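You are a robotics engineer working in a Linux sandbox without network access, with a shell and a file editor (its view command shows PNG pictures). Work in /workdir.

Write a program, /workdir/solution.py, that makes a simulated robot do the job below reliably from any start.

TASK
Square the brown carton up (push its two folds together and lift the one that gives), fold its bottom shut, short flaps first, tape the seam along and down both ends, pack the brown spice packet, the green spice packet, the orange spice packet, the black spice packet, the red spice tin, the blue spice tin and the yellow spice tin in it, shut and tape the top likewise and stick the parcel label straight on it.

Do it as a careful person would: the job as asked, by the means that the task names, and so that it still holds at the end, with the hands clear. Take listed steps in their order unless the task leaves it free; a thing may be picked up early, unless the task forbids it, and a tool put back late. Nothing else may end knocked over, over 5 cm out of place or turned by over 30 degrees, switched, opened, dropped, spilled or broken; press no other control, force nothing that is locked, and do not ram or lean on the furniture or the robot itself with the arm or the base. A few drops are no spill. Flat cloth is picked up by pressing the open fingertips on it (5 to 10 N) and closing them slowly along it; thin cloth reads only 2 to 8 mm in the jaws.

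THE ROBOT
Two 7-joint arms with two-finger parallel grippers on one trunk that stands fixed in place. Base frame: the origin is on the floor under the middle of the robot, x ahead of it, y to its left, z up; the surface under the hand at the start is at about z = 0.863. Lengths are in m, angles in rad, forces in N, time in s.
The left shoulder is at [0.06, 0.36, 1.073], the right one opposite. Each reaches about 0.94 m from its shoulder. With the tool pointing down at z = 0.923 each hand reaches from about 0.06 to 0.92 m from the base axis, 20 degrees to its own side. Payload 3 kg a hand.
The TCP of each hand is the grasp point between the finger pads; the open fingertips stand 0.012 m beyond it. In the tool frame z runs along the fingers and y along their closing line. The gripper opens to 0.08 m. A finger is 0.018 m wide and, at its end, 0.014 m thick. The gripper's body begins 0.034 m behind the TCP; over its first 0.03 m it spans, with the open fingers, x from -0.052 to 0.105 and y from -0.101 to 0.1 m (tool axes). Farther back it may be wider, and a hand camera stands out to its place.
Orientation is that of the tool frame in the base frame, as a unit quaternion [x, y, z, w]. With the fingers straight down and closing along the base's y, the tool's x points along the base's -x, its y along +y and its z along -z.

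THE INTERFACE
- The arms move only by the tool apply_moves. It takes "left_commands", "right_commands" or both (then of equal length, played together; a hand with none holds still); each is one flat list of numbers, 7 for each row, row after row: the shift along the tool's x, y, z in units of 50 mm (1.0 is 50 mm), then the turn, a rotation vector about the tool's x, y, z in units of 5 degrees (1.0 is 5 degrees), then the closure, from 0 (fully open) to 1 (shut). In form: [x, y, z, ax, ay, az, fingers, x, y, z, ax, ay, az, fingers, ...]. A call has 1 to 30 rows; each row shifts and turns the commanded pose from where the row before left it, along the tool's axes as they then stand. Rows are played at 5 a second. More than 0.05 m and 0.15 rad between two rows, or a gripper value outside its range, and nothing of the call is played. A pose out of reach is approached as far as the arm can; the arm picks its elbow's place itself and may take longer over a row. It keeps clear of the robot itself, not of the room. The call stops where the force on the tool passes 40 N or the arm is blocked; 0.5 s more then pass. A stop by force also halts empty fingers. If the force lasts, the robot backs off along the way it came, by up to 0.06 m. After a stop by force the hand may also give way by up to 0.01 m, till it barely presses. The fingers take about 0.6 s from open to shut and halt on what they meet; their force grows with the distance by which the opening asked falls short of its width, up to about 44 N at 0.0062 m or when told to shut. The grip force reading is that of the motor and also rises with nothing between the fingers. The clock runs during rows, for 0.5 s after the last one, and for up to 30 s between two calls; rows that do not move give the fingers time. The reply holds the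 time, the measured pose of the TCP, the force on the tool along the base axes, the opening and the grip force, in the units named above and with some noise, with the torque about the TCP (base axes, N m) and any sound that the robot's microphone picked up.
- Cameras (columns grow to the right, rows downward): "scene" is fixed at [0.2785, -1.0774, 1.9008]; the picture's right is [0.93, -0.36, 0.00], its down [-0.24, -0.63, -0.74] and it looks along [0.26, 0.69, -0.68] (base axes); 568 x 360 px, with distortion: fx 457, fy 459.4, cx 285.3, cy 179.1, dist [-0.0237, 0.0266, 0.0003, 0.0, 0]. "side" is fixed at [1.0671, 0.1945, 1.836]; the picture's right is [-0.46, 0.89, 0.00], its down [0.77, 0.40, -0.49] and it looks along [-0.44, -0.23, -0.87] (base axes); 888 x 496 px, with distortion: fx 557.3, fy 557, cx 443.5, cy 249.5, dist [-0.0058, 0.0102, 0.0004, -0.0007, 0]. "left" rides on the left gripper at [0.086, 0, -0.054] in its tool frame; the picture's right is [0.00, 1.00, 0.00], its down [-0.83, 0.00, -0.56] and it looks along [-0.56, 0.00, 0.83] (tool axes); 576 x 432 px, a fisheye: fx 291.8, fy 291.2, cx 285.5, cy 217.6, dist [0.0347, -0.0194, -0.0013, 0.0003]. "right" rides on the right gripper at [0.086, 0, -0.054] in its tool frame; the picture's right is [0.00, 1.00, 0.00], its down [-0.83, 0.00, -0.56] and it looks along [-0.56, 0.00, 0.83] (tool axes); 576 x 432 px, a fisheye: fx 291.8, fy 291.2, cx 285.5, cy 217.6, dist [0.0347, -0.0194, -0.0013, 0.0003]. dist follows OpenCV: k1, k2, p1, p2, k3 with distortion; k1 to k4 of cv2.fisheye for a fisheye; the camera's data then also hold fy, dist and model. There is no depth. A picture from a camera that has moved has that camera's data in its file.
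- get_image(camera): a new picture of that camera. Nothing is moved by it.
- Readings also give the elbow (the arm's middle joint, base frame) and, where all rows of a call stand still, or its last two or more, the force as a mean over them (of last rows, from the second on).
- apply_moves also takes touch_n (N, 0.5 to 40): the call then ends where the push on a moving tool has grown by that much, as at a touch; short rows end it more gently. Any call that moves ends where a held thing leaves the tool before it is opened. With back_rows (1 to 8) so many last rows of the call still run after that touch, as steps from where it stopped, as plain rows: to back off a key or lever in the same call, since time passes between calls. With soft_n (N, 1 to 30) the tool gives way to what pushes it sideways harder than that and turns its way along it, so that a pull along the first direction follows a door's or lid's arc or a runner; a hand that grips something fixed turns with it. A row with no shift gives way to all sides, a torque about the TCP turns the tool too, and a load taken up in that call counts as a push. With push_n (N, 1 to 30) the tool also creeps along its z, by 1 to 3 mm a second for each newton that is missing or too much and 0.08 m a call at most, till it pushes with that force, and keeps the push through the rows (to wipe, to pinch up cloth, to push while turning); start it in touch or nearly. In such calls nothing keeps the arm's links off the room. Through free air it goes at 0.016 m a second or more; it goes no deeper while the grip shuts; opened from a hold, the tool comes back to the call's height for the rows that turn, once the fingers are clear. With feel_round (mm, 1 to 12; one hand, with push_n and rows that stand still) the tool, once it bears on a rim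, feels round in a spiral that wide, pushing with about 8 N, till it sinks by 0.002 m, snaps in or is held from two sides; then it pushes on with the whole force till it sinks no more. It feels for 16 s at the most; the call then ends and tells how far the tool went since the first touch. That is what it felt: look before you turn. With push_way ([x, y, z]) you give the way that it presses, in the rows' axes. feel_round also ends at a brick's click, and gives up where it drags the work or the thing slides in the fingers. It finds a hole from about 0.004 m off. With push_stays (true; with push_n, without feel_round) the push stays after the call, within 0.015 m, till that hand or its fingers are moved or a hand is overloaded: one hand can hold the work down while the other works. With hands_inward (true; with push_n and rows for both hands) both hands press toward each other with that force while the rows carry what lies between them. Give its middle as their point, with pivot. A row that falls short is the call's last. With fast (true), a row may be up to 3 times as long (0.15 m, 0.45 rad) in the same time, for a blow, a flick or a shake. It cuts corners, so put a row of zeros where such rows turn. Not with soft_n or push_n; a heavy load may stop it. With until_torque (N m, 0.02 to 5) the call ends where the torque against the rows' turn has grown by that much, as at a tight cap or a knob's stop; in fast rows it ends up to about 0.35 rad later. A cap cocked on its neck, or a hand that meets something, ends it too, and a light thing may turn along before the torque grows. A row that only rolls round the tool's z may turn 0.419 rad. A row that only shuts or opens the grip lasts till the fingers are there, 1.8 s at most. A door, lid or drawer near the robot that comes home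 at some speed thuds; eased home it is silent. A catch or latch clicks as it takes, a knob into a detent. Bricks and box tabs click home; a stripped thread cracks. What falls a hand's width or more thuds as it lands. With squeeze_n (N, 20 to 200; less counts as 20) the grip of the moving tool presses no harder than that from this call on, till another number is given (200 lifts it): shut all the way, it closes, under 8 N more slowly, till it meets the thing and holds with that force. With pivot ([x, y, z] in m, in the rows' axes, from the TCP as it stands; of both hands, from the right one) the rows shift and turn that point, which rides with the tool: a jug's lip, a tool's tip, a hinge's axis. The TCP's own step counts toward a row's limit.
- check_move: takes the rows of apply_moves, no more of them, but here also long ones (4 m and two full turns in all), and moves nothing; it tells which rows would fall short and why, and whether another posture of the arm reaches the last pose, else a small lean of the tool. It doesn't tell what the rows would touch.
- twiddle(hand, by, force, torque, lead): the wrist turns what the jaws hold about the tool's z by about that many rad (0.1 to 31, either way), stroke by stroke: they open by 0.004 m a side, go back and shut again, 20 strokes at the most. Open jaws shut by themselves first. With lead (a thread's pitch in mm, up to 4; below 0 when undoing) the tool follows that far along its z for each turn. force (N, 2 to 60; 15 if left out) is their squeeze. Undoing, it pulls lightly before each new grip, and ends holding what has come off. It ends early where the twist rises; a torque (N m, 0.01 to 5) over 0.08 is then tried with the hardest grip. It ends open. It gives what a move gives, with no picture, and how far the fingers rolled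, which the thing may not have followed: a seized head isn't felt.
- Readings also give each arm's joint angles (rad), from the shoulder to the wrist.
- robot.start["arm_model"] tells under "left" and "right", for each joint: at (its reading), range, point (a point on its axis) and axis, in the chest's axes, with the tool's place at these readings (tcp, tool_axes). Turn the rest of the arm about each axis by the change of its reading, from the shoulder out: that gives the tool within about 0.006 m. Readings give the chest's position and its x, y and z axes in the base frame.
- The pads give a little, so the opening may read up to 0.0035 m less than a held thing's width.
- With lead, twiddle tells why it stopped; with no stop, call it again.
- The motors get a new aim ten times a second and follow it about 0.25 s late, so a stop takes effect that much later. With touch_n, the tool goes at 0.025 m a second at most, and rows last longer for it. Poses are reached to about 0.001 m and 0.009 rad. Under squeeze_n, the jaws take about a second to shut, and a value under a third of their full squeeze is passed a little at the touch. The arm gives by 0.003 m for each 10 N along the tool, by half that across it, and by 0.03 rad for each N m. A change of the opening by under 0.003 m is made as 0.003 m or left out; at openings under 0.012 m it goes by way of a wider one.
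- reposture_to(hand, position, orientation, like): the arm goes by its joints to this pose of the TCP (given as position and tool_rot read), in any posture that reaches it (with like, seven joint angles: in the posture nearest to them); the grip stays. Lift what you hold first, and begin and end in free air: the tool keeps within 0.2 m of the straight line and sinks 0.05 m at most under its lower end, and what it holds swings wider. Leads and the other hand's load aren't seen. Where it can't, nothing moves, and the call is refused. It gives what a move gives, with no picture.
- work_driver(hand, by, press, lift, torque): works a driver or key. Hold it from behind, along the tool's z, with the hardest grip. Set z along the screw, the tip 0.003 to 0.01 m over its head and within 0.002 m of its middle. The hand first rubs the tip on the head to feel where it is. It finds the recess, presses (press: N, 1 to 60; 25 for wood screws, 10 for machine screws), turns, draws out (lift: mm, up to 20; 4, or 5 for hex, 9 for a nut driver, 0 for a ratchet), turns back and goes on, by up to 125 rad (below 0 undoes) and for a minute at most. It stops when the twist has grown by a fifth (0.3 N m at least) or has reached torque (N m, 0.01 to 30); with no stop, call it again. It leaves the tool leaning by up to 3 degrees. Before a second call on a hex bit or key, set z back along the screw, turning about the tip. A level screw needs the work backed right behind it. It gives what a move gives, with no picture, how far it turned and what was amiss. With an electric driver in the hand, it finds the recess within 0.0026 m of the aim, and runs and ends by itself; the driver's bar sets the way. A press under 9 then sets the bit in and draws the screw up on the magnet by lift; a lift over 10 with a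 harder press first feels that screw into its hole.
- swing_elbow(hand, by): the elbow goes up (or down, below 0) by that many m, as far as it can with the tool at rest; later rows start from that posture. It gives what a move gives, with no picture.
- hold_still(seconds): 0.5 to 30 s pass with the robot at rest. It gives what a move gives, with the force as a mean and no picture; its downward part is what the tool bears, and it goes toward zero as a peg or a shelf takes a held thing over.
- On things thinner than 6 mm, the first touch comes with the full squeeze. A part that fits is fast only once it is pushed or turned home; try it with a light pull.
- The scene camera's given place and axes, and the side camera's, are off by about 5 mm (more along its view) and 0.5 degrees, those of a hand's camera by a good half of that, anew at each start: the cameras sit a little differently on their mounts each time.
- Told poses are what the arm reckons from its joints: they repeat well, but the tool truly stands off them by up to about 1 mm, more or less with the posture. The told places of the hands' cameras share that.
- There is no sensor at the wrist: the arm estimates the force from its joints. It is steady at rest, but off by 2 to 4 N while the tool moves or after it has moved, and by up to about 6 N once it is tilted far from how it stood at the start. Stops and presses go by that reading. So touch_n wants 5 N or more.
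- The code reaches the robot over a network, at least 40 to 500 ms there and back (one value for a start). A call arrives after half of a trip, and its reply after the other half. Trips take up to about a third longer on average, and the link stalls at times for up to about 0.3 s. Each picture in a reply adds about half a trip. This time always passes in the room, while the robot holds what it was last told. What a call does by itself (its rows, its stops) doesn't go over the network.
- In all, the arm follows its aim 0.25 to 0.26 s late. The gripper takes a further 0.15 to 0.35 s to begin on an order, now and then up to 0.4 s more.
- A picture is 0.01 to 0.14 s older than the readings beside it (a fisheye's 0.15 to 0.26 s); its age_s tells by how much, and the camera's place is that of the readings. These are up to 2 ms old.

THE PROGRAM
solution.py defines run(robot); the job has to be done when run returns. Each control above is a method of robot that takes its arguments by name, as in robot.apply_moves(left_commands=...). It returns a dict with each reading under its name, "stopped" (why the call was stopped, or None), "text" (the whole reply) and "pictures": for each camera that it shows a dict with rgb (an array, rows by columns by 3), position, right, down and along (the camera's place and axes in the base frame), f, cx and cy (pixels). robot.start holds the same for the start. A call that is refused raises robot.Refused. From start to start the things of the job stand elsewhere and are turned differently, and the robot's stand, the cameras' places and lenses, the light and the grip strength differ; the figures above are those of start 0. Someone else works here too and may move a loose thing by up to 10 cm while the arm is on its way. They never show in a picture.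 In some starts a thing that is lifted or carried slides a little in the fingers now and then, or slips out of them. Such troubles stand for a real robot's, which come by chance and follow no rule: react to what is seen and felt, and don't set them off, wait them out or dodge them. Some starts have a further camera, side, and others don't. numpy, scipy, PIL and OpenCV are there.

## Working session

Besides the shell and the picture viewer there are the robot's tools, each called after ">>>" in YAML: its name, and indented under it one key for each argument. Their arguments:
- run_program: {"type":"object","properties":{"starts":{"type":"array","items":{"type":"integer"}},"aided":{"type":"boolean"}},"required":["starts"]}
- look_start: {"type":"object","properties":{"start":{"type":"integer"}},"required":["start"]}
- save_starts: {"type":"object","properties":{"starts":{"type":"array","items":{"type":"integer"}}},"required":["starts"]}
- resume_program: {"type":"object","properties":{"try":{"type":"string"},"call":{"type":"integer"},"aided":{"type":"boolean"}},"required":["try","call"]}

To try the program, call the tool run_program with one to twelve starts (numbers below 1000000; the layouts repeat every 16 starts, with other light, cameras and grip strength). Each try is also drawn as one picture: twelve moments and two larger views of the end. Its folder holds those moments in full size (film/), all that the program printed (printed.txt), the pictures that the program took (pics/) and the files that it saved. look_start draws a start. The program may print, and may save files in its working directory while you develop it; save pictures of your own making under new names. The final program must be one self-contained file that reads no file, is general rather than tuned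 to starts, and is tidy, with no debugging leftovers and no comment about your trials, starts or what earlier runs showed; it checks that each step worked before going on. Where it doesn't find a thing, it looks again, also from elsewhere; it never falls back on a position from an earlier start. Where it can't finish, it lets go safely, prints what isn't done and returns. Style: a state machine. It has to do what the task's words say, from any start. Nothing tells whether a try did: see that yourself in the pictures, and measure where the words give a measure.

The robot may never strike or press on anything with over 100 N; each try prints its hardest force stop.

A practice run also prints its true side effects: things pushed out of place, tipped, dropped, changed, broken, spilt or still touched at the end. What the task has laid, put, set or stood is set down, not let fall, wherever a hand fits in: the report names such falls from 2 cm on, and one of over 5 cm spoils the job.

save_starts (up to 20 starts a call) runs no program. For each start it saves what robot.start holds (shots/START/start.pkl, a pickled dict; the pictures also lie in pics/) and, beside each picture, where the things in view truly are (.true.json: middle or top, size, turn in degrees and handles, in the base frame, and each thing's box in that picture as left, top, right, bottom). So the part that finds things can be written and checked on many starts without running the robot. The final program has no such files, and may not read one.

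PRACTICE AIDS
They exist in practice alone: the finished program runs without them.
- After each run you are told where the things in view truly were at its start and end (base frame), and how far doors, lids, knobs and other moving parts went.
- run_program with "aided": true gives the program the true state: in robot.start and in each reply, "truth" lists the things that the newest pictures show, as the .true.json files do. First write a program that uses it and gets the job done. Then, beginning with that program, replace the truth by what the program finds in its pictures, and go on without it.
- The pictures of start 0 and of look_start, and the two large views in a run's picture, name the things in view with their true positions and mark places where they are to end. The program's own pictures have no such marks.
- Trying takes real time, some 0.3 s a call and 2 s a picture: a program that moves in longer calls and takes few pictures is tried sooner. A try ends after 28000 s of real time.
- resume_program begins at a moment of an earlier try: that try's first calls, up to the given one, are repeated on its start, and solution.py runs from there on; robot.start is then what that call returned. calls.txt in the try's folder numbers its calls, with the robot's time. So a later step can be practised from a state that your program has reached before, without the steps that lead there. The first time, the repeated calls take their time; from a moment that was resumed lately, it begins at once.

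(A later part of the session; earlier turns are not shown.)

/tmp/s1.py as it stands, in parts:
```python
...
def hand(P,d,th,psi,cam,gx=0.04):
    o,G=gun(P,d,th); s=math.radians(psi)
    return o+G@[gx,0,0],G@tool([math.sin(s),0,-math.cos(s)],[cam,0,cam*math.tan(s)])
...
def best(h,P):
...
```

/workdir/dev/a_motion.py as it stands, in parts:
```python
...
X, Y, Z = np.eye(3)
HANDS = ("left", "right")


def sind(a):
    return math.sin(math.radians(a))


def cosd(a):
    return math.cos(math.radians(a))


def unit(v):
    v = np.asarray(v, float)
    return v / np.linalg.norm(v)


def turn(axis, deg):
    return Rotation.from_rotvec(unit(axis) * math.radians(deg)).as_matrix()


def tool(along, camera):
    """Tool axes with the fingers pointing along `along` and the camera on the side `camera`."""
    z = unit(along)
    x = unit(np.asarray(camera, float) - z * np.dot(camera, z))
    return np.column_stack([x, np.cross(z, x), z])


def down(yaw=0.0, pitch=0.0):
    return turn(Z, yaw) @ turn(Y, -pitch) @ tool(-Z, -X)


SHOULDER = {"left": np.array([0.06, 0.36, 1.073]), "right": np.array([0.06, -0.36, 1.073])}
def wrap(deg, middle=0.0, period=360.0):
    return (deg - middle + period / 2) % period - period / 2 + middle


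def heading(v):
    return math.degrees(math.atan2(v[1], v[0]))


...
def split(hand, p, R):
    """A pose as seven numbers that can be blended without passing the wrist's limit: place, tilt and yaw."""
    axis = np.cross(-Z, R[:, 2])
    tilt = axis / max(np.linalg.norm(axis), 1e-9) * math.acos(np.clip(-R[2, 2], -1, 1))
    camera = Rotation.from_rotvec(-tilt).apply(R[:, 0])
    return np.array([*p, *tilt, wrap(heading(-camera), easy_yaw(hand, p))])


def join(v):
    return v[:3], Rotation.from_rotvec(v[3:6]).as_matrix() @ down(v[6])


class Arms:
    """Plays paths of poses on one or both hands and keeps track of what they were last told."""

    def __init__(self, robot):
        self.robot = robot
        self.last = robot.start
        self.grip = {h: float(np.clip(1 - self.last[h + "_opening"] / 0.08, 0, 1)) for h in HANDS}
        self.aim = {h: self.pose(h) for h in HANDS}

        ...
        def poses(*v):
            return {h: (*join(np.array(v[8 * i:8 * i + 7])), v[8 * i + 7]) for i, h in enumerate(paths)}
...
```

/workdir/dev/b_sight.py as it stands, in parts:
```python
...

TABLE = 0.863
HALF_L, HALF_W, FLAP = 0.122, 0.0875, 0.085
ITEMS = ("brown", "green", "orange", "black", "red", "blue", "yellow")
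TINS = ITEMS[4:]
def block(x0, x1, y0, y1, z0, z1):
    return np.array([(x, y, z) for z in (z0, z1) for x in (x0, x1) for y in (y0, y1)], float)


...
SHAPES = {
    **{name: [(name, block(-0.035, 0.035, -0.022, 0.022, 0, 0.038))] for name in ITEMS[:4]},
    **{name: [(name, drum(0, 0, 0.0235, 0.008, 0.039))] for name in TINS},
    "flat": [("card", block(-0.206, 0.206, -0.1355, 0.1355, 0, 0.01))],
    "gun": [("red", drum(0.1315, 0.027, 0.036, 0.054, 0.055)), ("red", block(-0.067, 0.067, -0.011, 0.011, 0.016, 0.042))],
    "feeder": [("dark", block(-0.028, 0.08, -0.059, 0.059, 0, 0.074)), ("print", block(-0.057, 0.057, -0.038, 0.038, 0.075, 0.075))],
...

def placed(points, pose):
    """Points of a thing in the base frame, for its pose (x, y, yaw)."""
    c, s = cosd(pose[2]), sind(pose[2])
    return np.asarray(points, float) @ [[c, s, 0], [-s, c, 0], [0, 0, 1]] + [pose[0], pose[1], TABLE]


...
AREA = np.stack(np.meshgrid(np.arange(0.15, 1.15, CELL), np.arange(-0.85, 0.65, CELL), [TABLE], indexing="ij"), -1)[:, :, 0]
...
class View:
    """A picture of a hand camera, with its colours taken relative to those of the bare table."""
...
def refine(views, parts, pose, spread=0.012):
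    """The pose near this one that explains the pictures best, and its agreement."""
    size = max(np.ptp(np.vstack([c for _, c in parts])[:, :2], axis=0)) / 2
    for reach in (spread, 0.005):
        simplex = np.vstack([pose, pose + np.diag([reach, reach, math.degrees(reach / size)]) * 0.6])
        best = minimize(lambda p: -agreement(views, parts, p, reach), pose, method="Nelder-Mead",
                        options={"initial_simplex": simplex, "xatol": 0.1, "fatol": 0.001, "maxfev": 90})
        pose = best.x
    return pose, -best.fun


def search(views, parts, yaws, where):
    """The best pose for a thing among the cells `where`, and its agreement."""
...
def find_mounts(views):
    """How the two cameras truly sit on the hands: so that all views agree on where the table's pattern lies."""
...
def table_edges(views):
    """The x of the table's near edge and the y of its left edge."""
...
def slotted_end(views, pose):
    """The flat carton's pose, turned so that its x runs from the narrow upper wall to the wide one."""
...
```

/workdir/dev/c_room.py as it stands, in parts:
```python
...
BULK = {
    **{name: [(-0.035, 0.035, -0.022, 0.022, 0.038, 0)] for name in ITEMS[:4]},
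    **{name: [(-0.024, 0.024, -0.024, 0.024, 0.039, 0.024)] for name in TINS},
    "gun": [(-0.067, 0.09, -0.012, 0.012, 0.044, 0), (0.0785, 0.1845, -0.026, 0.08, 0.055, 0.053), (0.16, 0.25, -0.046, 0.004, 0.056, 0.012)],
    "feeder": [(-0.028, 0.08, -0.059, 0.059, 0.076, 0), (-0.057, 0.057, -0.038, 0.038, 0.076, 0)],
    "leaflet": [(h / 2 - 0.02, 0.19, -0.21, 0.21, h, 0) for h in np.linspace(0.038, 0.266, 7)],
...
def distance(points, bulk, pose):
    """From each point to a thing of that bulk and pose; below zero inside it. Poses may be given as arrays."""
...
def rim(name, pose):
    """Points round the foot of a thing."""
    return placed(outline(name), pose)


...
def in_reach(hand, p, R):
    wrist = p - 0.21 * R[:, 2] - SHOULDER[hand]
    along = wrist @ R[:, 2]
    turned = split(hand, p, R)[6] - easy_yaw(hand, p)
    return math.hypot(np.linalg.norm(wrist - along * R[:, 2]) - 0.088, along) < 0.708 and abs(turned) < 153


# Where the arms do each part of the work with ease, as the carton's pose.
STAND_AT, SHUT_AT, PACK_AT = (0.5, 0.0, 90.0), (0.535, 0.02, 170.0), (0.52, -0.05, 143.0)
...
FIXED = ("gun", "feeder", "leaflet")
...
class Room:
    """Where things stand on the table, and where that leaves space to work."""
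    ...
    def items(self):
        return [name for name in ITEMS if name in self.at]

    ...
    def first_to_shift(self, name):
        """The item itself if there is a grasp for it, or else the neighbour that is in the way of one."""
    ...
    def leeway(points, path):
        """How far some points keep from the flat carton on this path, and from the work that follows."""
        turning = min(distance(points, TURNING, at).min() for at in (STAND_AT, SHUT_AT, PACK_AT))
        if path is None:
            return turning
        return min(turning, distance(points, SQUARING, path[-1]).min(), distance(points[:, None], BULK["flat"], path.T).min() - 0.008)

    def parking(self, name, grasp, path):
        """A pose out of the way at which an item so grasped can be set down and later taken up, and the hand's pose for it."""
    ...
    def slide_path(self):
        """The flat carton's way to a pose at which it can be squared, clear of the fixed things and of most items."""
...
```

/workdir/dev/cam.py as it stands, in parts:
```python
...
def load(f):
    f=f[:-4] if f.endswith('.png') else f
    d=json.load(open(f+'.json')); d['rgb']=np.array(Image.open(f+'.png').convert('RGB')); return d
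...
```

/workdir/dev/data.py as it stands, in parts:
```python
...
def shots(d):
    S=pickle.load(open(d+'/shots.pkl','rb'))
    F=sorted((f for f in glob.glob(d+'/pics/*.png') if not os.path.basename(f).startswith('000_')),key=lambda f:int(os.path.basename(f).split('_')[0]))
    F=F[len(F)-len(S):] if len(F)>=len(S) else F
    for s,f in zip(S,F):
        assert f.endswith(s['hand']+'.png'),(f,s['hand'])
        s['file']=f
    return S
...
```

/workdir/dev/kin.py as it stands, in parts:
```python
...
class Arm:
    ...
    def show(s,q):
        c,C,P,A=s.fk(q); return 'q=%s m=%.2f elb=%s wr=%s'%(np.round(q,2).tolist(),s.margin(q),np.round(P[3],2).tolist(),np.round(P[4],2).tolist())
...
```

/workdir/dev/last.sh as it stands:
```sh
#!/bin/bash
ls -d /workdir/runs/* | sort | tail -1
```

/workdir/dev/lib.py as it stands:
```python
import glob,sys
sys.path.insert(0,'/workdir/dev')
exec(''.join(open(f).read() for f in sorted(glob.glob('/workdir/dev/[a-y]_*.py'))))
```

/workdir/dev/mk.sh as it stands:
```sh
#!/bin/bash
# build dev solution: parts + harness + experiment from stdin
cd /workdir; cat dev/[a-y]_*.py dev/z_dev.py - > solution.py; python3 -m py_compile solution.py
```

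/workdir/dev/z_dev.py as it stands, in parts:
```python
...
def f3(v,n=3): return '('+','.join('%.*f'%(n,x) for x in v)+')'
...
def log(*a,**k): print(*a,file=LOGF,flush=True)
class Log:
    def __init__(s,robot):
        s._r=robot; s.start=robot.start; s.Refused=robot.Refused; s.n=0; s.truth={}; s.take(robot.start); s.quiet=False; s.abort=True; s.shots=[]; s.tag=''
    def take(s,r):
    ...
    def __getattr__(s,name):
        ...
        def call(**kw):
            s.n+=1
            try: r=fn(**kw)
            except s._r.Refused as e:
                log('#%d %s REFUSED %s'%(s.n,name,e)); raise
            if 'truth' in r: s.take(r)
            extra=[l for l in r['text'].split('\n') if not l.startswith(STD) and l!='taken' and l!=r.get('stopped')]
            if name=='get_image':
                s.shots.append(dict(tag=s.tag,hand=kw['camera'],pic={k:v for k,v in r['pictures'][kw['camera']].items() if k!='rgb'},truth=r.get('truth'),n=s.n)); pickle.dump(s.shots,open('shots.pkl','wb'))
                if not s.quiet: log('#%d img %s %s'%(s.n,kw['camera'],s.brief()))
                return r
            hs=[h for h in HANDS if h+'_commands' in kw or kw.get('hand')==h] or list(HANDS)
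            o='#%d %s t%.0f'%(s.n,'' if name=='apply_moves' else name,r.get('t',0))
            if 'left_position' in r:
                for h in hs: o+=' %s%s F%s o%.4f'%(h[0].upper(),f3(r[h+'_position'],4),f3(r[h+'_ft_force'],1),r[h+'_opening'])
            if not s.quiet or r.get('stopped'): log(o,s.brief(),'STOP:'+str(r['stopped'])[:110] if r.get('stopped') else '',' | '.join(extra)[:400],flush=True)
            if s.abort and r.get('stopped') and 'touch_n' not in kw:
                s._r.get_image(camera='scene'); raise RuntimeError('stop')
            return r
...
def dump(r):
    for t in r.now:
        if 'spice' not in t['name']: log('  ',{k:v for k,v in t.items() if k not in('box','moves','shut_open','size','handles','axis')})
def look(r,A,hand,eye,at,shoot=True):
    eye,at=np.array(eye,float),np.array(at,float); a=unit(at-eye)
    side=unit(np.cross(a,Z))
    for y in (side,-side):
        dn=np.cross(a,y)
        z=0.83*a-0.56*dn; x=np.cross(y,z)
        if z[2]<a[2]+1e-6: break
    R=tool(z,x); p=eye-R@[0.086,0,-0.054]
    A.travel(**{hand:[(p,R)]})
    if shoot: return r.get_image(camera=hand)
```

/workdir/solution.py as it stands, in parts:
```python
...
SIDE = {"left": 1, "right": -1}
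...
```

```bash
cd /workdir
python3 - <<'E'
s=open('/workdir/dev/a_motion.py').read()
a=s.index('class Arms:')
s=s[:a]+'''def duration(a, b, speed, spin):
    """Seconds from one pose to another. Near the table the hand sinks slowly enough to stop in time."""
    sinking = (a[0][2] - b[0][2]) / 0.08 if b[0][2] < TABLE + 0.25 else 0
    return max(np.linalg.norm(b[0] - a[0]) / speed, Rotation.from_matrix(a[1].T @ b[1]).magnitude() / spin, sinking)


class Trouble(Exception):
    """A step did not go as planned."""


class Arms:
    """Plays paths on one or both hands and keeps track of what they were last told.

    A path is a list of steps (position, axes, opening); what is None or left out stays as it is."""

    def __init__(self, robot):
        self.robot, self.last = robot, robot.start
        self.told_opening = {h: min(self.opening(h), 0.08) for h in HANDS}
        self.aim = {h: self.pose(h) for h in HANDS}

    def pose(self, hand):
        return np.array(self.last[hand + "_position"], float), Rotation.from_quat(self.last[hand + "_tool_rot"]).as_matrix()

    def force(self, hand):
        return np.array(self.last[hand + "_ft_force"], float)

    def opening(self, hand):
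        return self.last[hand + "_opening"]

    def filled(self, hand, path):
        steps = [(*self.aim[hand], self.told_opening[hand])]
        for step in path:
            steps.append(tuple(old if new is None else new for old, new in itertools.zip_longest(steps[-1], step)))
        return [(np.asarray(p, float), R, opening) for p, R, opening in steps]

    def move(self, speed=0.15, spin=0.65, **options):
        """Plays the paths given as left= and right=. Tells whether a touch that was asked for ended them."""
        paths = {h: self.filled(h, options.pop(h)) for h in HANDS if h in options}
        rows = {h: [] for h in paths}
        for legs in zip(*(zip(path, path[1:]) for path in paths.values())):
            n = max(1, math.ceil(5 * max(duration(a, b, speed, spin) for a, b in legs) - 1e-6))
            for h, ((p, R, _), (q, Q, opening)) in zip(paths, legs):
                step = Rotation.from_matrix(R.T @ Q).as_rotvec() / n
                for _ in range(n):
                    rows[h].append([*(R.T @ (q - p) / n / 0.05), *np.degrees(step) / 5, np.clip(1 - opening / 0.08, 0, 1)])
                    R = R @ Rotation.from_rotvec(step).as_matrix()
        for i in range(0, len(rows[next(iter(rows))]), 30):
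            self.last = self.robot.apply_moves(**{h + "_commands": np.ravel(rows[h][i:i + 30]).tolist() for h in rows}, **options)
            if self.last["stopped"]:
                break
        stopped = self.last["stopped"]
        short = "push_n" not in options and any(np.linalg.norm(self.pose(h)[0] - path[-1][0]) > 0.02 for h, path in paths.items())
        for h, path in paths.items():
            self.aim[h] = self.pose(h) if stopped or short or "push_n" in options else path[-1][:2]
            self.told_opening[h] = path[-1][2]
        if stopped and "as much as was asked" in stopped:
            return True
        if stopped or short:
            raise Trouble(stopped or "a pose was out of reach")
        return False

    def wait(self, seconds):
        self.last = self.robot.hold_still(seconds=seconds)

    def sweep(self, poses, keys, speed=0.15, spin=0.65, **options):
        """Moves through `keys`; `poses` turns the numbers of a key, or any blend of two, into a step for each hand."""
        keys = np.array(keys, float).reshape(len(keys), -1)
        steps = [poses(*keys[0])]
        for a, b in zip(keys, keys[1:]):
            fine = [poses(*key) for key in np.linspace(a, b, 9)]
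            seconds = 8 * max(duration(u[h], v[h], speed, spin) for u, v in zip(fine, fine[1:]) for h in u)
            steps += [poses(*key) for key in np.linspace(a, b, max(1, math.ceil(seconds * 5.05)) + 1)[1:]]
        return self.move(speed, spin, **{h: [step[h] for step in steps] for h in steps[0]}, **options)

    def travel(self, speed=0.22, spin=0.72, **paths):
        """Like move, for free air: turns each hand the way round that its wrist allows, and lets it settle."""
        keys = np.hstack([[[*split(h, p, R), opening] for p, R, opening in self.filled(h, [*path, (), ()])] for h, path in paths.items()])
        self.sweep(lambda *v: {h: (*join(v[8 * i:8 * i + 7]), v[8 * i + 7]) for i, h in enumerate(paths)}, keys, speed, spin)

    def press(self, hand, way, newtons, rows=8):
        """Pushes along `way` and keeps that push until the hand is next moved."""
        self.move(**{hand: [()] * rows}, push_n=newtons, push_way=(self.aim[hand][1].T @ unit(way)).tolist(), push_stays=True)

    def trim(self, *hands):
        """In free air: takes out whatever lies between where the hands were told to be and where they are."""
        goals = {h: [self.aim[h]] * 2 for h in hands}
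        self.aim.update({h: self.pose(h) for h in hands})
        self.move(**goals)

    def shut(self, *hands, newtons=200):
        self.move(**{h: [(None, None, 0.0)] * 5 for h in hands}, squeeze_n=newtons)
'''
s=s.replace('''def join(v):
    return v[:3], Rotation''','''def join(v):
    return np.array(v[:3]), Rotation''')
s=s.replace('HANDS = ("left", "right")\n','HANDS = ("left", "right")\nSIDE = {"left": 1, "right": -1}\nTABLE = 0.863\n')
open('/workdir/dev/a_motion.py','w').write(s)
s=open('/workdir/dev/b_sight.py').read()
s=s.replace('TABLE = 0.863\n','')
s=s.replace('''def placed(points, pose):''','''def lying_tube(angle):
    """The opened carton on its side, about the middle of its lower wall, with its narrow walls at that angle."""
    corners = block(-0.1233, 0.1233, -0.1355, 0.1355, 0, 1)
    return [("card", corners * [1, 1, 0.007 + 0.171 * sind(angle)] + 0.171 * cosd(angle) * corners[:, 2:] * X)]


def standing(height, angle):
    """The upright carton, with its upper long flaps hinged at that height and folded in by that angle."""
    ridge, top = 0.089 - FLAP * sind(angle), height + FLAP * cosd(angle) + 0.002
    return [("card", np.vstack([block(-0.1233, 0.1233, -0.089, 0.089, 0, height), block(-0.12, 0.12, -ridge, ridge, top, top)]))]


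def placed(points, pose):''')
s=s.replace("    for reach in (spread, 0.005):\n","    for reach in np.geomspace(spread, 0.005, 2 if spread < 0.02 else 3):\n")
open('/workdir/dev/b_sight.py','w').write(s)
s=open('/workdir/dev/c_room.py').read()
s=s.replace('''# Where the arms do''','''def reachable(hand, p, R):
    """This position, drawn toward the shoulder as far as it takes to reach it."""
    way = unit((SHOULDER[hand] - p) * [1, 1, 0])
    return next((p + back * way for back in np.arange(0, 0.3, 0.01) if in_reach(hand, p + back * way, R)), p)


# Where the arms do''')
open('/workdir/dev/c_room.py','w').write(s)
E
cat > dev/d_job.py <<'E'


# ---------------------------------------------------------------- poses of the hands at the carton

# The height of the upper long creases: bottom up on the open top flaps, and upright on the shut bottom.
CREASE = {"bottom": 0.187, "top": 0.103}
GUN_GRIP, GUN_TOOL, ROLLER = np.array([0.052, 0.0, 0.025]), down(0, 13), np.array([0.2355, -0.032, 0.029])


class Box:
    """The standing carton. Its seam runs along d, toward the left hand's end; s points to the left hand's side."""

    def __init__(self, pose, height):
        self.pose, self.height = np.array(pose, float), height
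        self.d = turn(Z, pose[2]) @ X
        self.s = np.cross(self.d, Z)

    def at(self, along, across, up):
        """A point measured from the middle of the opening."""
        return placed((along, -across, self.height + up), self.pose)

    def pinch(self, k, up):
        """Fingers astride the upper edge of a short flap."""
        return self.at(k * HALF_L, 0, FLAP - 0.004 + up), tool(-Z, k * self.s)

    def short_flap(self, k, inside, up):
        """Open hand at one end, with its inner fingertip that far inside the wall and over the crease."""
        tilt = 0 if k > 0 else np.interp(up, [0.05, 0.1], [0, 14])
        R = tool(-Z * cosd(tilt) + k * self.d * sind(tilt), k * self.s)
        inward = R[:, 1] * np.sign(R[:, 1] @ (-k * self.d))
        return self.at(k * (HALF_L - inside), 0, up - 0.0035) - 0.047 * inward - 0.012 * R[:, 2], R, 0.08

    def long_flap(self, k, inside, up, along=0.0):
        """Open hand at one side, with both fingertips that far inside the wall and over the crease."""
        R = tool(-Z * cosd(30) - k * self.s * sind(30), k * self.s)
        return self.at(along, k * (HALF_W - inside), up) - R @ [-0.009, 0, 0.012], R, 0.08

    def astride(self, up, opening):
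        """One fingertip on each long flap, near the left hand's end of the seam."""
        R = tool(-Z * cosd(20) - self.d * sind(20), self.d)
        return self.at(0.075, 0, up) - R @ [0.009, 0, 0.012], R, opening

    def roller(self, along, up, lean):
        """The hand that has the gun's roller there on the seam's line, with the handle leading by `lean`."""
        ex, ey = -Z * cosd(lean) - self.d * sind(lean), -self.d * cosd(lean) + Z * sind(lean)
        G = np.column_stack([ex, ey, np.cross(ex, ey)])
        return self.at(along, 0, up) + G @ (GUN_GRIP - ROLLER), G @ GUN_TOOL

    def flank(self, k, gap, height, roll, tilt):
        """Open fingertips against a long wall, at that height over the table."""
        R = tool(-k * self.s, turn(self.s, roll) @ -Z) @ turn(Y, tilt)
        return self.at(0, k * (0.089 + gap + 0.009 * abs(sind(tilt))), height - self.height) - 0.012 * R[:, 2], R, 0.08

    def inside(self, lane, along, height, tilt=0.0):
        """The hand within the carton, in one of the two lanes that its camera leaves it."""
        return self.at(along, lane * 0.027, height - self.height), tool(-Z * cosd(tilt) + self.d * sind(tilt), -lane * self.s)


def camera_pose(eye, yaw, pitch):
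    """The hand's pose for a camera at `eye` whose clear view is centred that far from straight down."""
    R = down(yaw, pitch - 20)
    return eye - R @ [0.086, 0, -0.054], R


def pinching(tip, way, pitch):
    """A hand whose fingertips meet there, one over the other, pointing along `way` and down."""
    R = tool(way * cosd(pitch) - Z * sind(pitch), np.cross(Z, way))
    return tip - 0.012 * R[:, 2], R


# ---------------------------------------------------------------- the job

# Places of the cameras, each as (eye, yaw, pitch).
LOOKOUTS = [
    {"left": ((0.40, 0.24, 1.33), 0, 3), "right": ((0.40, -0.28, 1.33), 0, 3)},
    {"left": ((0.62, 0.20, 1.29), 0, 22), "right": ((0.58, -0.40, 1.29), 0, 16)},
    {"left": ((0.55, 0.36, 1.29), -100, 11), "right": ((0.55, -0.42, 1.29), 100, 11)},
    {"left": ((0.72, 0.42, 1.25), -60, 12), "right": ((0.50, -0.58, 1.27), 20, 20)},
]
BESIDE = {"left": ((0.53, 0.31, 1.33), -90, 42), "right": ((0.53, -0.31, 1.33), 90, 42)}
SEEN = 0.14
# For each item in turn: its lane, the end that it goes to, and how far from the middle its inner side is pushed.
SLOTS = {"brown": (1, -1, 0.07), "green": (1, 1, 0.073), "orange": (1, 1, 0.029), "black": (1, 0, 0),
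         "red": (-1, -1, 0.066), "blue": (-1, 1, 0.066), "yellow": (-1, 0, 0)}


class Job:
    """Each state does one step, checks it and names the next. A state that meets trouble is begun again."""

    def __init__(self, robot):
        self.robot, self.arms, self.room = robot, Arms(robot), Room()
        self.mounts = dict.fromkeys(HANDS, np.zeros(6))
        self.side, self.box, self.packed, self.attempt = "bottom", None, [], 0

    def run(self, state="survey"):
        while state != "done":
            try:
                state, self.attempt = getattr(self, state)(), 0
            except (Trouble, self.robot.Refused) as trouble:
                print(f"{state}: {trouble}")
                self.attempt += 1
                self.let_go()
                if self.attempt > 3:
                    print(f"Not done: the step '{state}' and all that follows it.")
                    return

    def both(self, path, **options):
        return self.arms.move(**{h: path(k) for h, k in SIDE.items()}, **options)

    def let_go(self):
        raise SystemExit

    # ------------------------------------------------------------ looking

    def view(self, hand):
        picture = self.robot.get_image(camera=hand)["pictures"][hand]
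        return View(picture, hand, self.arms.opening(hand), self.mounts[hand])

    def look(self, places):
        self.arms.travel(**{h: [(*camera_pose(*place), 0.08)] for h, place in places.items()})
        return [self.view(h) for h in places]

    def find_items(self, views):
        """Notes where the unpacked items are, and returns those that the views don't show."""
        near, left = self.room.edges
        where = (AREA[..., 0] > near + 0.04) & (AREA[..., 1] < left - 0.015) & (AREA[..., 1] > -0.3)
        for name in {*FIXED, "open"} & set(self.room.at):
            where &= distance(AREA, BULK[name], self.room.at[name]) > 0.01
        missing = []
        for name in ITEMS[len(self.packed):]:
            pose, score = search(views, SHAPES[name], [0] if name in TINS else range(0, 180, 20), where)
            if score > SEEN:
                self.room.at[name] = pose
            else:
                missing.append(name)
        return missing

    def refind_items(self):
        views = []
        for places in LOOKOUTS:
            views += self.look({"left": places["left"]})
            if len(views) > 1 and not (missing := self.find_items(views)):
                return
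        raise Trouble("can't find: " + ", ".join(missing))

    def find_carton(self, shapes, near):
        """The pose of the carton and the key of the shape that fits it best."""
        views = []
        for places in (BESIDE, LOOKOUTS[0]):
            views += self.look(places)
            fits = [(*refine(views, shape, np.array(near, float), 0.03), key) for key, shape in shapes.items()]
            if max(fit[1] for fit in fits) < 2 * SEEN:
                where = np.linalg.norm(AREA[..., :2] - near[:2], axis=-1) < 0.2
                fits += [(*search(views, shape, near[2] + np.arange(-45, 46, 9), where), key) for key, shape in shapes.items()]
            pose, score, key = max(fits, key=lambda fit: fit[1])
            if score > 1.5 * SEEN:
                return pose, key
        raise Trouble("can't find the carton")

    def find_box(self, *angles):
        """Measures the standing carton anew, and returns the one of these angles that its long flaps are nearest to."""
        height = CREASE[self.side]
        pose, angle = self.find_carton({angle: standing(height, angle) for angle in angles}, self.box.pose)
        self.box, self.room.at["open"] = Box(pose, height), pose
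        return angle

    def survey(self):
        room, views = self.room, []
        for places in LOOKOUTS:
            views += self.look(places)
            if len(views) < 6:
                continue
            self.mounts = find_mounts(views)
            room.edges = near, left = table_edges(views)
            table = (AREA[..., 0] > near + 0.06) & (AREA[..., 1] < left)
            missing = []
            for name, yaws, where in (("flat", range(0, 180, 6), table), ("gun", range(0, 360, 10), table),
                                      ("feeder", range(-45, 46, 10), table & (AREA[..., 1] < -0.2)),
                                      ("leaflet", range(-40, 41, 5), table & (AREA[..., 0] > 0.6))):
                room.at[name], score = search(views, SHAPES[name], yaws, where)
                missing += [name] * (score < 1.3 * SEEN)
            missing += self.find_items(views)
            if not missing:
                room.at["flat"] = slotted_end(views, room.at["flat"])
                room.edges = near, min(left, max(room.at[name][1] for name in ITEMS) + 0.1)
                return "clear"
        raise Trouble("can't find: " + ", ".join(missing))

    # ------------------------------------------------------------ handling items

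    def above(self, p, R, height):
        return reachable("left", np.array([*p[:2], TABLE + height]), R), R

    def pick(self, name, for_packing):
        """Takes an item up with the left hand, and returns the grasp."""
        arms, room = self.arms, self.room
        p, R, opening = room.grasp(name, room.at[name], for_packing)
        arms.travel(left=[(*self.above(p - 0.1 * R[:, 2], R, 0.25), opening), (p - 0.08 * R[:, 2],)])
        pose, score = refine([self.view("left")], SHAPES[name], room.at[name])
        if score < SEEN or math.dist(pose[:2], room.at[name][:2]) > 0.015:
            raise Trouble(f"the {name} item is not where it was")
        twist = turn(Z, 0 if name in TINS else wrap(pose[2] - room.at[name][2], 0, 180))
        p, R = twist @ (p - [*room.at[name][:2], 0]) + [*pose[:2], 0], twist @ R
        room.at[name] = np.array([*pose[:2], room.at[name][2] + heading(twist @ X)])
        arms.aim["left"] = arms.pose("left")
        arms.move(left=[(p - 0.07 * R[:, 2], R), (p - 0.04 * R[:, 2],)])
        if arms.move(left=[(p,)], touch_n=8):
            raise Trouble(f"the hand met something on its way to the {name} item")
        self.view("left")
        arms.shut("left", newtons=20)
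        if arms.opening("left") < 0.03:
            raise Trouble(f"the {name} item is not in the fingers")
        arms.move(left=[(p - 0.08 * R[:, 2],)], speed=0.08)
        return p, R, opening

    def park(self, name, path=None):
        """Sets an item, or the neighbour that keeps the hand from it, out of the way."""
        arms, room = self.arms, self.room
        name = room.first_to_shift(name)
        if name is None or room.parking(name, room.grasp(name, room.at[name], False), path) is None:
            raise Trouble("there is no room to shift an item")
        grasp = self.pick(name, False)
        pose, p, R = room.parking(name, grasp, path)
        height, hover = 0.25 if "open" in room.at else 0.105, p - 0.08 * R[:, 2]
        arms.travel(left=[self.above(*arms.aim["left"], height), self.above(hover, grasp[1], height), self.above(hover, R, height), (hover,), (p - 0.03 * R[:, 2],)])
        arms.move(left=[(p + 0.001 * Z,)], touch_n=8)
        arms.move(left=[(None, None, grasp[2])] * 4 + [(hover,), self.above(hover, R, 0.25)])
        room.at[name] = pose

    # ------------------------------------------------------------ from the flat carton to the standing one

    def clear(self):
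        """Shifts one item that is in the way of the work, or that could not be packed from where it lies."""
        room = self.room
        if self.attempt:
            self.refind_items()
        self.path = room.slide_path()
        if self.path is None:
            raise Trouble("there is no room to square the carton")
        for name in ITEMS:
            alone = {**dict.fromkeys(ITEMS), "flat": None, "open": PACK_AT}
            if room.leeway(rim(name, room.at[name]), self.path) < (0.008 if len(self.path) > 1 else 0) or not room.grasp(name, room.at[name], True, **alone):
                self.park(name, self.path)
                return "clear"
        return "slide" if len(self.path) > 1 else "square"

    def find_flat(self):
        self.room.at["flat"] = self.find_carton({0: SHAPES["flat"]}, self.room.at["flat"])[0]
        return self.room.at["flat"]

    def slide(self):
        """Draws the flat carton along its path under two fingertips."""
        arms, start = self.arms, self.room.at["flat"]
        if self.attempt or math.dist(self.find_flat()[:2], start[:2]) > 0.008:
            self.find_flat()
            return "clear"
        yaw = wrap(self.path[:, 2].mean() + 90, 70, 180) - self.path[:, 2].mean()
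        steps = [(placed((0, 0, 0.0255), pose), down(pose[2] + yaw)) for pose in self.path]
        arms.travel(right=[(steps[0][0] + 0.15 * Z, steps[0][1], 0.08), (steps[0][0] + 0.02 * Z,)])
        if not arms.move(right=[(steps[0][0] - 0.012 * Z,)], touch_n=6):
            raise Trouble("the hand did not meet the flat carton")
        level = (arms.aim["right"][0][2] - steps[0][0][2]) * Z
        arms.move(right=[()] * 3 + [(p + level, R) for p, R in steps[1:]] + [()] * 2, speed=0.06, spin=0.3, push_n=10)
        arms.move(right=[(arms.aim["right"][0] + 0.15 * Z,)])
        self.room.at["flat"] = self.path[-1]
        self.find_flat()
        return "clear"

    def square(self):
        """Pushes the two folds together and lifts the one that gives, then bends the creases so that it stays open."""
        arms, flat = self.arms, self.find_flat()
        if len(self.room.slide_path()) > 1:
            return "clear"
        e = turn(Z, flat[2]) @ X
        middle, across, bite = placed((-0.003, 0, 0), flat), np.cross(Z, e), 0.001 * self.attempt

        def hands(left, left_up, left_lean, right, right_up, right_lean):
            return {"left": (middle + left * e + left_up * Z, turn(across, -left_lean) @ tool(-Z, -e), 0.05),
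                    "right": (middle + right * e + right_up * Z, turn(across, -right_lean) @ tool(-Z, e), 0.05)}

        def squeezing(half, left_up, right_up):
            return hands(-half + bite, 0.0135 + left_up, 0, half - bite, 0.015 + right_up, 6)

        def bending(angle, lift, lean, early):
            rock = math.degrees(math.asin(lift / 0.2395))
            left_up = max(lift + 0.0035 - 0.012 * sind(lean), 0.015 + 0.009 * sind(lean))
            return hands(0.0445 - 0.2395 * cosd(rock) - 0.012 * cosd(lean) + bite * early, left_up, lean,
                         0.0565 + 0.171 * cosd(angle - rock) - (0.0054 + bite) * early, 0.0015 + 0.171 * sind(angle - rock) + 0.008 * early, 6 * early)

        arms.travel(**{h: [squeezing(0.226, 0.18, 0.18)[h], squeezing(0.226, 0.05, 0.05)[h]] for h in HANDS})
        arms.trim(*HANDS)
        if arms.sweep(squeezing, [(0.226, 0.05, 0.05), (0.226, 0, 0)], touch_n=10):
            raise Trouble("a hand met something beside the carton")
        arms.sweep(squeezing, [(0.226, 0, 0), (0.207, 0, 0), (0.207, 0, 0), (0.207, 0, 0)], speed=0.02)
        arms.sweep(squeezing, [(0.207, 0, 0), (0.207, 0.009, 0.009), (0.207, 0.009, 0.009)], speed=0.004)
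        arms.sweep(squeezing, [(0.207, 0.009, 0.009), (0.207, 0.009, 0.02), (0.207, 0.004, 0.04), (0.207, 0.002, 0.06)], speed=0.015)
        if arms.sweep(bending, [(28, 0.003, 0, 1), (47, 0.003, 0, 1)], touch_n=18):
            raise Trouble("neither fold gave")
        arms.sweep(bending, [(47, 0.003, 0, 1), (62, 0.018, 12, 0.5), (80, 0.05, 21, 0), (100, 0.082, 33, 0), (128, 0.118, 52, 0)], speed=0.04)
        arms.wait(5)
        arms.sweep(bending, [(128, 0.118, 52, 0), (100, 0.075, 34, 0), (88, 0.045, 26, 0)], speed=0.04)
        (left, _), (right, _) = arms.aim["left"], arms.aim["right"]
        arms.move(right=[(right + 0.03 * e + 0.02 * Z,), (right + 0.03 * e + 0.1 * Z,)], left=[(left - 0.015 * e,), (left - 0.05 * e + 0.02 * Z,)], speed=0.05)
        arms.move(left=[(left - 0.06 * e + 0.22 * Z,)])
        self.tube = np.array([*(middle - 0.075 * e)[:2], flat[2]])
        del self.room.at["flat"]
        return "stand"

    def stand(self):
        """Takes the lying carton by its two short bottom flaps and stands it on its top."""
        arms = self.arms
        self.tube, angle = self.find_carton({angle: lying_tube(angle) for angle in range(35, 100, 7)}, self.tube)
        e = turn(Z, self.tube[2]) @ X
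        bottom, middle = np.cross(e, Z), placed((0, 0, 0.089), self.tube)
        R = tool(-bottom - Z, Z)

        def flap(k, angle, back=0.0, up=0.0):
            return middle - k * 0.1215 * e + 0.12 * (e * cosd(angle) + Z * sind(angle)) + (up - 0.0855) * Z + (0.1255 + back) * bottom, R

        def carrying(t, gap):
            Q = turn(Z, t * wrap(STAND_AT[2] - 180 - self.tube[2])) @ turn(e, -90 * t)
            centre = middle + t * (np.array([*STAND_AT[:2], 0]) - middle)
            centre[2] = TABLE + 0.1355 * sind(90 * t) + 0.089 * cosd(90 * t) + gap
            return {h: (centre + Q @ (flap(k, 90)[0] - middle), Q @ R) for h, k in SIDE.items()}

        arms.travel(**{h: [(flap(k, angle, 0.02, 0.24)[0] - k * 0.05 * e, tool(-Z, -bottom), 0.08), flap(k, angle, 0.04, 0.1), flap(k, angle, 0.035, 0.02)] for h, k in SIDE.items()})
        arms.trim(*HANDS)
        self.both(lambda k: [flap(k, angle), (None, None, 0.02), (*flap(k, 90), 0.008)], speed=0.05)
        arms.shut(*HANDS)
        if min(arms.opening(h) for h in HANDS) < 0.0015:
            raise Trouble("a flap is not in the fingers")
        arms.sweep(carrying, [(0, 0), (0, 0.045), (0.7, 0.045), (1, 0.025)], speed=0.08, spin=0.4)
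        arms.sweep(carrying, [(1, 0.025), (1, 0.002)], speed=0.03)
        self.both(lambda k: [(None, None, 0.06)] * 3)
        arms.move(**{h: [(arms.aim[h][0] + [0, 0, 0.045],), (arms.aim[h][0] + [-0.04, 0.03 * k, 0.08], tool(-Z, X))] for h, k in SIDE.items()})
        self.box = Box(STAND_AT, CREASE["bottom"])
        return "fold"

    def turn_box(self, goal):
        """Carries the open carton to a pose by its short flaps."""
        arms = self.arms
        for _ in range(3):
            self.find_box(0)
            box = self.box
            if math.dist(box.pose[:2], goal[:2]) < 0.012 and abs(box.pose[2] - goal[2]) < 4:
                return
            arms.travel(**{h: [(*box.pinch(k, 0.035), 0.07)] for h, k in SIDE.items()})
            if self.both(lambda k: [box.pinch(k, -0.015)], touch_n=8):
                raise Trouble("a finger came down on a flap")
            arms.shut(*HANDS)
            ways = [Box(pose, box.height) for pose in np.linspace(box.pose, goal, 8)]
            self.both(lambda k: [way.pinch(k, -0.007) for way in ways] + [ways[-1].pinch(k, -0.0155)], speed=0.08, spin=0.5)
            self.both(lambda k: [(None, None, 0.06)] * 3 + [(*ways[-1].pinch(k, 0.035), 0.08)])
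            self.box = ways[-1]
        raise Trouble("the carton does not stay where it is put")

    # ------------------------------------------------------------ shutting and taping

    def fold(self):
        """Folds the short flaps in, then holds them down with one hand while the first long flap goes over them."""
        arms = self.arms
        self.turn_box(SHUT_AT)
        box = self.box

        def short(inside, up):
            return {h: box.short_flap(k, inside, up) for h, k in SIDE.items()}

        def between(up):
            return box.at(0, 0.045, up + 0.012), tool(-Z, box.s)

        def swing(hand):
            def pushing(angle):
                r, off = np.interp(angle, [0, 35, 90], [0.078, 0.057, 0.052]), 0.002 + 0.018 * max(0, sind(angle - 60))
                return {hand: box.long_flap(SIDE[hand], r * sind(angle) - off * cosd(angle), r * cosd(angle) + off * sind(angle))}
            arms.sweep(pushing, [-12, 35, 60, 93], speed=0.05)

        arms.travel(**{h: [step] for h, step in short(-0.03, 0.1).items()})
        arms.trim(*HANDS)
        arms.sweep(short, [(-0.03, 0.1), (-0.03, 0.05), (0.024, 0.05), (0.024, -0.014)], speed=0.06)
        arms.wait(4)
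        arms.sweep(short, [(0.024, -0.014), (0.024, 0.04), (0.01, 0.11)], speed=0.08)
        arms.move(left=[between(0.11), between(0.05)], right=[box.long_flap(-1, -0.05, 0.11), box.long_flap(-1, -0.02, 0.076)])
        arms.move(left=[between(-0.012)], speed=0.05)
        swing("right")
        arms.move(left=[between(0.1), box.long_flap(1, -0.035, 0.11), box.long_flap(1, -0.02, 0.076)])
        swing("left")
        arms.wait(2)
        self.both(lambda k: [box.long_flap(k, inside, up) for inside, up in ((0.04, 0.035), (-0.02, 0.07), (-0.05, 0.12))], speed=0.08)
        return "tape"

    def tape(self):
        if self.find_box(0, 15, 30, 45, 60) < 30:
            raise Trouble("the flaps did not stay folded")
        self.take_gun()
        self.lay_tape()
        self.return_gun()
        if self.find_box(30, 45, 60, 75, 90) < 90:
            raise Trouble("the tape does not hold the flaps")
        return "flip" if self.side == "bottom" else "label"

    def gun_grasp(self, pose):
        return placed(GUN_GRIP, pose), turn(Z, pose[2]) @ GUN_TOOL

    def take_gun(self):
        arms, room = self.arms, self.room
        p, R = self.gun_grasp(room.at["gun"])
        arms.travel(right=[(p + 0.3 * Z, R, 0.05), (p + 0.15 * Z,)])
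        pose, score = refine([self.view("right")], SHAPES["gun"], room.at["gun"])
        if score < 2 * SEEN:
            raise Trouble("the tape gun is not where it was")
        room.at["gun"] = pose
        p, R = self.gun_grasp(pose)
        arms.move(right=[(p + 0.06 * Z, R)])
        arms.trim("right")
        if arms.move(right=[(p,)], touch_n=8):
            raise Trouble("the hand met something on its way to the tape gun")
        arms.shut("right")
        if not 0.018 < arms.opening("right") < 0.025:
            raise Trouble("the tape gun is not in the fingers")
        arms.move(right=[(p + 0.03 * Z,), (p + 0.25 * Z,)], speed=0.1)

    def lay_tape(self):
        """Up one end, along the seam and down the other end, while the left hand holds the flaps."""
        arms, box = self.arms, self.box

        def roll(keys, **options):
            arms.sweep(lambda along, up, lean: {"right": box.roller(along, up, lean)}, keys, **options)

        def bear(along, up, lean, give):
            roll([(along, up, lean)] * 3)
            free = arms.force("right")[2]
            for _ in range(12):
                push = arms.force("right")[2] - free
                if push > 6.5:
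                    return up
                up -= min(8 - push, 6) * give
                roll([(along, up, lean)] * 3)
            raise Trouble("the roller does not bear on the carton")

        arms.travel(right=[([0.52, -0.3, 1.2],), ([0.55, -0.2, 1.25], box.roller(0, 0, 90)[1])], left=[(), box.astride(0.1, 0.075)])
        arms.move(left=[box.astride(*key) for key in ((0.05, 0.075), (0.035, 0.055), (0.02, 0.04), (-0.002, 0.04))], speed=0.05)
        arms.press("left", -Z, 14)
        arms.travel(right=[box.roller(-0.2, 0.15, 45)])
        roll([(-0.2, 0.15, 45), (-0.16, 0.06, -5), (-0.15, -0.06, -5)])
        arms.trim("right")
        roll([(-0.15, -0.06, -5), (-0.128, -0.06, -5), (-0.128, -0.06, -5), (-0.128, -0.005, -5), (-0.134, 0.008, -5)], speed=0.04)
        roll([(-0.134, 0.008, -5), (-0.129, 0.018, 0), (-0.113, 0.018, 22)])
        up = bear(-0.113, 0.018, 22, 0.00022)
        roll([(-0.113, up, 22), (-0.045, up, 22)], speed=0.05)
        arms.move(left=[box.astride(0.03, 0.04), *(box.long_flap(1, 0.04, *key) for key in ((0.045, 0.07), (0.03, 0.03), (0.014, 0.03)))], speed=0.1)
        arms.press("left", -Z, 18)
        roll([(-0.045, up, 22), (-0.045, up + 0.002, 26), (-0.045, up + 0.002, 56)])
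        up = bear(-0.045, up + 0.002, 56, 0.0005)
        roll([(-0.045, up, 56), (0.115, up, 56)], speed=0.05)
        roll([(0.115, up, 56), (0.122, up + 0.003, 56), (0.13, 0.014, 56), (0.142, 0.01, 56), (0.143, -0.008, 56)], speed=0.04)
        roll([(0.143, -0.008, 56), (0.129, -0.008, 56), (0.129, -0.06, 56)], speed=0.04)
        roll([(0.129, -0.06, 56), (0.15, -0.06, 56), (0.16, 0.06, 56)], speed=0.1)

    def return_gun(self):
        arms, box = self.arms, self.box
        p, R = self.gun_grasp(self.room.at["gun"])
        arms.move(left=[box.long_flap(1, 0.04, 0.04, 0.03), box.long_flap(1, -0.08, 0.12, 0.03)])
        arms.travel(right=[box.roller(0.15, 0.1, 70), ([0.45, -0.2, 1.25], box.roller(0, 0, 90)[1]), ([0.5, -0.33, 1.2], R), (p + 0.15 * Z,), (p + 0.06 * Z,)])
        arms.trim("right")
        arms.move(right=[(p + 0.001 * Z,)], touch_n=12)
        arms.move(right=[(None, None, 0.05)] * 3 + [(p + 0.1 * Z,), (p + 0.3 * Z,)])

    def flip(self):
        """Turns the carton over between the two hands."""
        arms, box = self.arms, self.box

        def holding(gap, height, roll, tilt):
            return {h: box.flank(k, gap, height, roll, tilt) for h, k in SIDE.items()}

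        arms.travel(**{h: [step] for h, step in holding(0.07, 0.27, 0, 90).items()})
        arms.sweep(holding, [(0.07, 0.27, 0, 90), (0.05, 0.16, 0, 35), (0.015, 0.108, 0, 35)])
        arms.trim(*HANDS)
        arms.sweep(holding, [(0.015, 0.108, 0, 35), (-0.004, 0.108, 0, 35)], speed=0.03)
        arms.sweep(holding, [(-0.004, 0.108, 0, 35), (-0.004, 0.19, 0, 0)], speed=0.06, spin=0.4)
        arms.sweep(holding, [(-0.004, 0.19, 0, 0), (-0.004, 0.19, 180, 0)], spin=0.5)
        arms.sweep(holding, [(-0.004, 0.19, 180, 0), (-0.004, 0.11, 180, -20), (-0.004, 0.09, 180, -20)], speed=0.06, spin=0.4)
        arms.sweep(holding, [(-0.004, 0.09, 180, -20), (-0.004, 0.08, 180, -20)], speed=0.02)
        arms.sweep(holding, [(-0.004, 0.08, 180, -20), (0.04, 0.085, 180, -20), (0.07, 0.2, 180, -30), (0.09, 0.28, 160, -70)], speed=0.1)
        self.side = "top"
        return "present"

    # ------------------------------------------------------------ packing

    def present(self):
        self.turn_box(PACK_AT)
        self.refind_items()
        return "pack"

    def pack(self):
        """Sets the next item into the middle of its lane and pushes it to its end."""
        arms, room, name = self.arms, self.room, ITEMS[len(self.packed)]
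        if self.attempt:
            self.refind_items()
        if not room.grasp(name, room.at[name], True):
            self.park(name)
            return "pack"
        pose, score = refine([self.view("right")], standing(CREASE["top"], 0), self.box.pose)
        if score > 1.5 * SEEN:
            self.box, room.at["open"] = Box(pose, CREASE["top"]), pose
        else:
            self.find_box(0)
        box, (lane, end, inner) = self.box, SLOTS[name]
        p, R, opening = self.pick(name, True)
        entry = 0 if end else -0.016 * (lane > 0)
        arms.travel(left=[self.above(p, R, 0.25), box.inside(lane, entry, 0.25)])
        arms.trim("left")
        arms.move(left=[box.inside(lane, entry, 0.17)])
        if arms.move(left=[box.inside(lane, entry, 0.041)], touch_n=8):
            raise Trouble("the hand met something in the carton")
        along, tilt = {1: (0.028, 15), 0: (entry, 0), -1: (-0.016, 0)}[end]
        arms.move(left=[box.inside(lane, along, 0.041, tilt)], speed=0.04, spin=0.3)
        arms.move(left=[(None, None, arms.opening("left") + 0.011)] * 4 + [box.inside(lane, along - 0.03 * sind(tilt), 0.07, tilt)], speed=0.05)
        self.packed.append(name)
        del room.at[name]
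        if end:
            behind, tilt = {1: (-0.016, 0), -1: (0.028, 15)}[end]
            arms.move(left=[(None, None, 0.0)] * 2 + [box.inside(lane, behind, 0.07, tilt)], speed=0.06, spin=0.4)
            if not arms.move(left=[box.inside(lane, behind, 0.043, tilt)], touch_n=8):
                along = min(0.016, inner - 0.014)
                spread = np.linspace(0, 2 * (inner - 0.014 - along), 8)
                arms.move(left=[box.inside(lane, end * along, 0.041), *((None, None, gap) for gap in spread), (), ()], speed=0.04, spin=0.3)
        arms.move(left=[(*box.inside(lane, 0, 0.08), 0.04), box.inside(lane, 0, 0.25)], speed=0.1)
        return "pack" if len(self.packed) < len(ITEMS) else "fold"

    # ------------------------------------------------------------ the label

    def label(self):
        """Peels the label off by its overhanging end, and lays it lengthwise on the top, far end first."""
        arms, box, feeder = self.arms, self.box, self.room.at["feeder"]
        way = turn(Z, feeder[2]) @ X
        tip = placed((-0.044, 0, 0.075), feeder)
        arms.travel(right=[(*pinching(tip - 0.04 * way + 0.2 * Z, way, 45), 0.04), pinching(tip - 0.04 * way, way, 45)])
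        arms.trim("right")
        arms.move(right=[pinching(tip, way, 45)], speed=0.05)
        arms.move(right=[(*pinching(tip + up * Z, way, 45), opening) for up, opening in ((0, 0.02), (0.005, 0.008), (0.012, 0), (0.018, 0), (0.018, 0))], squeeze_n=200)
        arms.move(right=[pinching(tip + 0.04 * Z, way, 45), pinching(tip + 0.2 * Z, way, 45)], speed=0.04)
        far, way = box.at(-0.052, -0.04, 0.002), -box.d

        def laying(back, up, pitch):
            return {"right": pinching(far - back * way + up * Z, way, pitch)}

        arms.travel(right=[laying(0.059, 0.15, 45)["right"]], speed=0.15)
        arms.trim("right")
        arms.sweep(laying, [(0.059, 0.15, 45), (0.059, 0.083, 45), (0.078, 0.06, 45), (0.087, 0.042, 45), (0.0915, 0.028, 48), (0.092, 0.024, 50)], speed=0.03)
        arms.move(right=[(None, None, 0.014)] * 4)
        arms.sweep(laying, [(0.092, 0.024, 50), (0.12, 0.03, 50), (0.15, 0.07, 50)], speed=0.03)
        self.find_box(90)
        return "done"
E
python3 -c "exec(open('dev/lib.py').read())"
```

```text
(no output)
```

```bash
cd /workdir && python3 - <<'E'
s=open('/workdir/dev/z_dev.py').read()
a=s.index('def look(r,A')
s=s[:a]+'''STATES='survey clear slide square stand fold tape flip present pack label wipe tidy check'.split()
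class Halt(Exception): pass
def dev(robot,saved=None,until=None,hook=None):
    r=Log(robot); r.abort=False
    if saved: r.n=saved['n']; r.start=r.hold_still(seconds=0.5)
    j=Job(r); dumps=[]; state='survey'
    if saved:
        j.room.at,j.room.edges=saved['at'],saved['edges']; j.__dict__.update(saved['job']); state=saved['state']
        j.box=Box(*saved['box']) if saved['box'] else None; j.arms.aim,j.arms.told_opening=saved['aim'],saved['told']
    def wrapstate(name,fn):
        def call():
            r.tag=name; log('== %s (%s, try %d) @%d'%(name,j.side,j.attempt,r.n))
            dumps.append(pickle.loads(pickle.dumps(dict(n=r.n,state=name,at=j.room.at,edges=j.room.edges,box=j.box and (j.box.pose,j.box.height),aim=j.arms.aim,told=j.arms.told_opening,job={k:v for k,v in j.__dict__.items() if k not in('robot','arms','room','box') and not callable(v)}))))
            pickle.dump(dumps,open('states.pkl','wb'))
            if until and (name==until or name+j.side==until): raise Halt
            try: return fn()
            except (Trouble,robot.Refused) as e: log('!! %s: %s'%(name,e)); r.get_image(camera='scene'); raise
        return call
    for name in STATES:
        if hasattr(j,name): setattr(j,name,wrapstate(name,getattr(j,name)))
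    fc=j.find_carton
    def find_carton(shapes,near):
        pose,key=fc(shapes,near); T={t['name']:t for t in r.now}; o=''
        if 'brown carton' in T:
            c=T['brown carton']; C=np.array(c['centre']); w=T.get('brown carton back wall'); e=turn(Z,c['yaw'])@X
            if 'flat' in j.room.at: C=C+0.0855*e
            elif c['tilt']>60 and w: C=(C+w['centre'])/2
            o='err(%.0f,%.0f,%.1f)'%(*((pose[:2]-C[:2])*1e3),wrap(pose[2]-c['yaw'],0,180))
        log('-- carton %s key %s %s'%(f3(pose),key,o)); return pose,key
    j.find_carton=find_carton
    rf=globals()['refine']
    if hook: hook(j,r)
    try: j.run(state)
    except (Halt,SystemExit): pass
    log('== end @%d'%r.n)
    return j,r
'''
s=s.replace("s.shots.append(dict(tag=s.tag,hand=kw['camera'],","s.shots.append(dict(tag=s.tag,opening=s.op.get(kw['camera']),hand=kw['camera'],").replace("s.shots=[]; s.tag=''","s.shots=[]; s.tag=''; s.op={}")
s=s.replace("            if 'left_position' in r:\n","            if 'left_position' in r:\n                s.op={h:r[h+'_opening'] for h in HANDS}; s.J={h:r[h+'_joint angles'] for h in HANDS}\n")
open('/workdir/dev/z_dev.py','w').write(s)
E
cat > dev/res.py <<'E'
#!/usr/bin/env python3
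"""res.py RUN CALL [state]: prints a line SAVED=... for the state that began at that call"""
import sys,pickle,base64,glob
d=glob.glob('/workdir/runs/%s*'%sys.argv[1])[0]
S=[s for s in pickle.load(open(d+'/states.pkl','rb')) if s['n']==int(sys.argv[2])][-1]
if len(sys.argv)>3: S['state']=sys.argv[3]
print('import base64\nSAVED=pickle.loads(base64.b64decode(%r))'%base64.b64encode(pickle.dumps(S)).decode())
E
cat > dev/sm.sh <<'E'
#!/bin/bash
# summary of runs: states, troubles, vision errors
for d in /workdir/runs/${1:-$(basename $(/workdir/dev/last.sh) | cut -c1-3)}*; do echo "# $(basename $d)"; grep -E '^(==|!!|--)' $d/log.txt | sed 's/ (\(bottom\|top\), try 0)//; s/^== //; s/-- carton ([^)]*) key/c/' | tr '\n' ';' | cut -c1-${W:-1500}; echo; tail -n 3 $d/printed.txt | cut -c1-300; done
E
chmod +x dev/res.py dev/sm.sh
dev/mk.sh <<'E'
def run(robot): dev(robot,until='tape')
E
```

```text
(no output)
```

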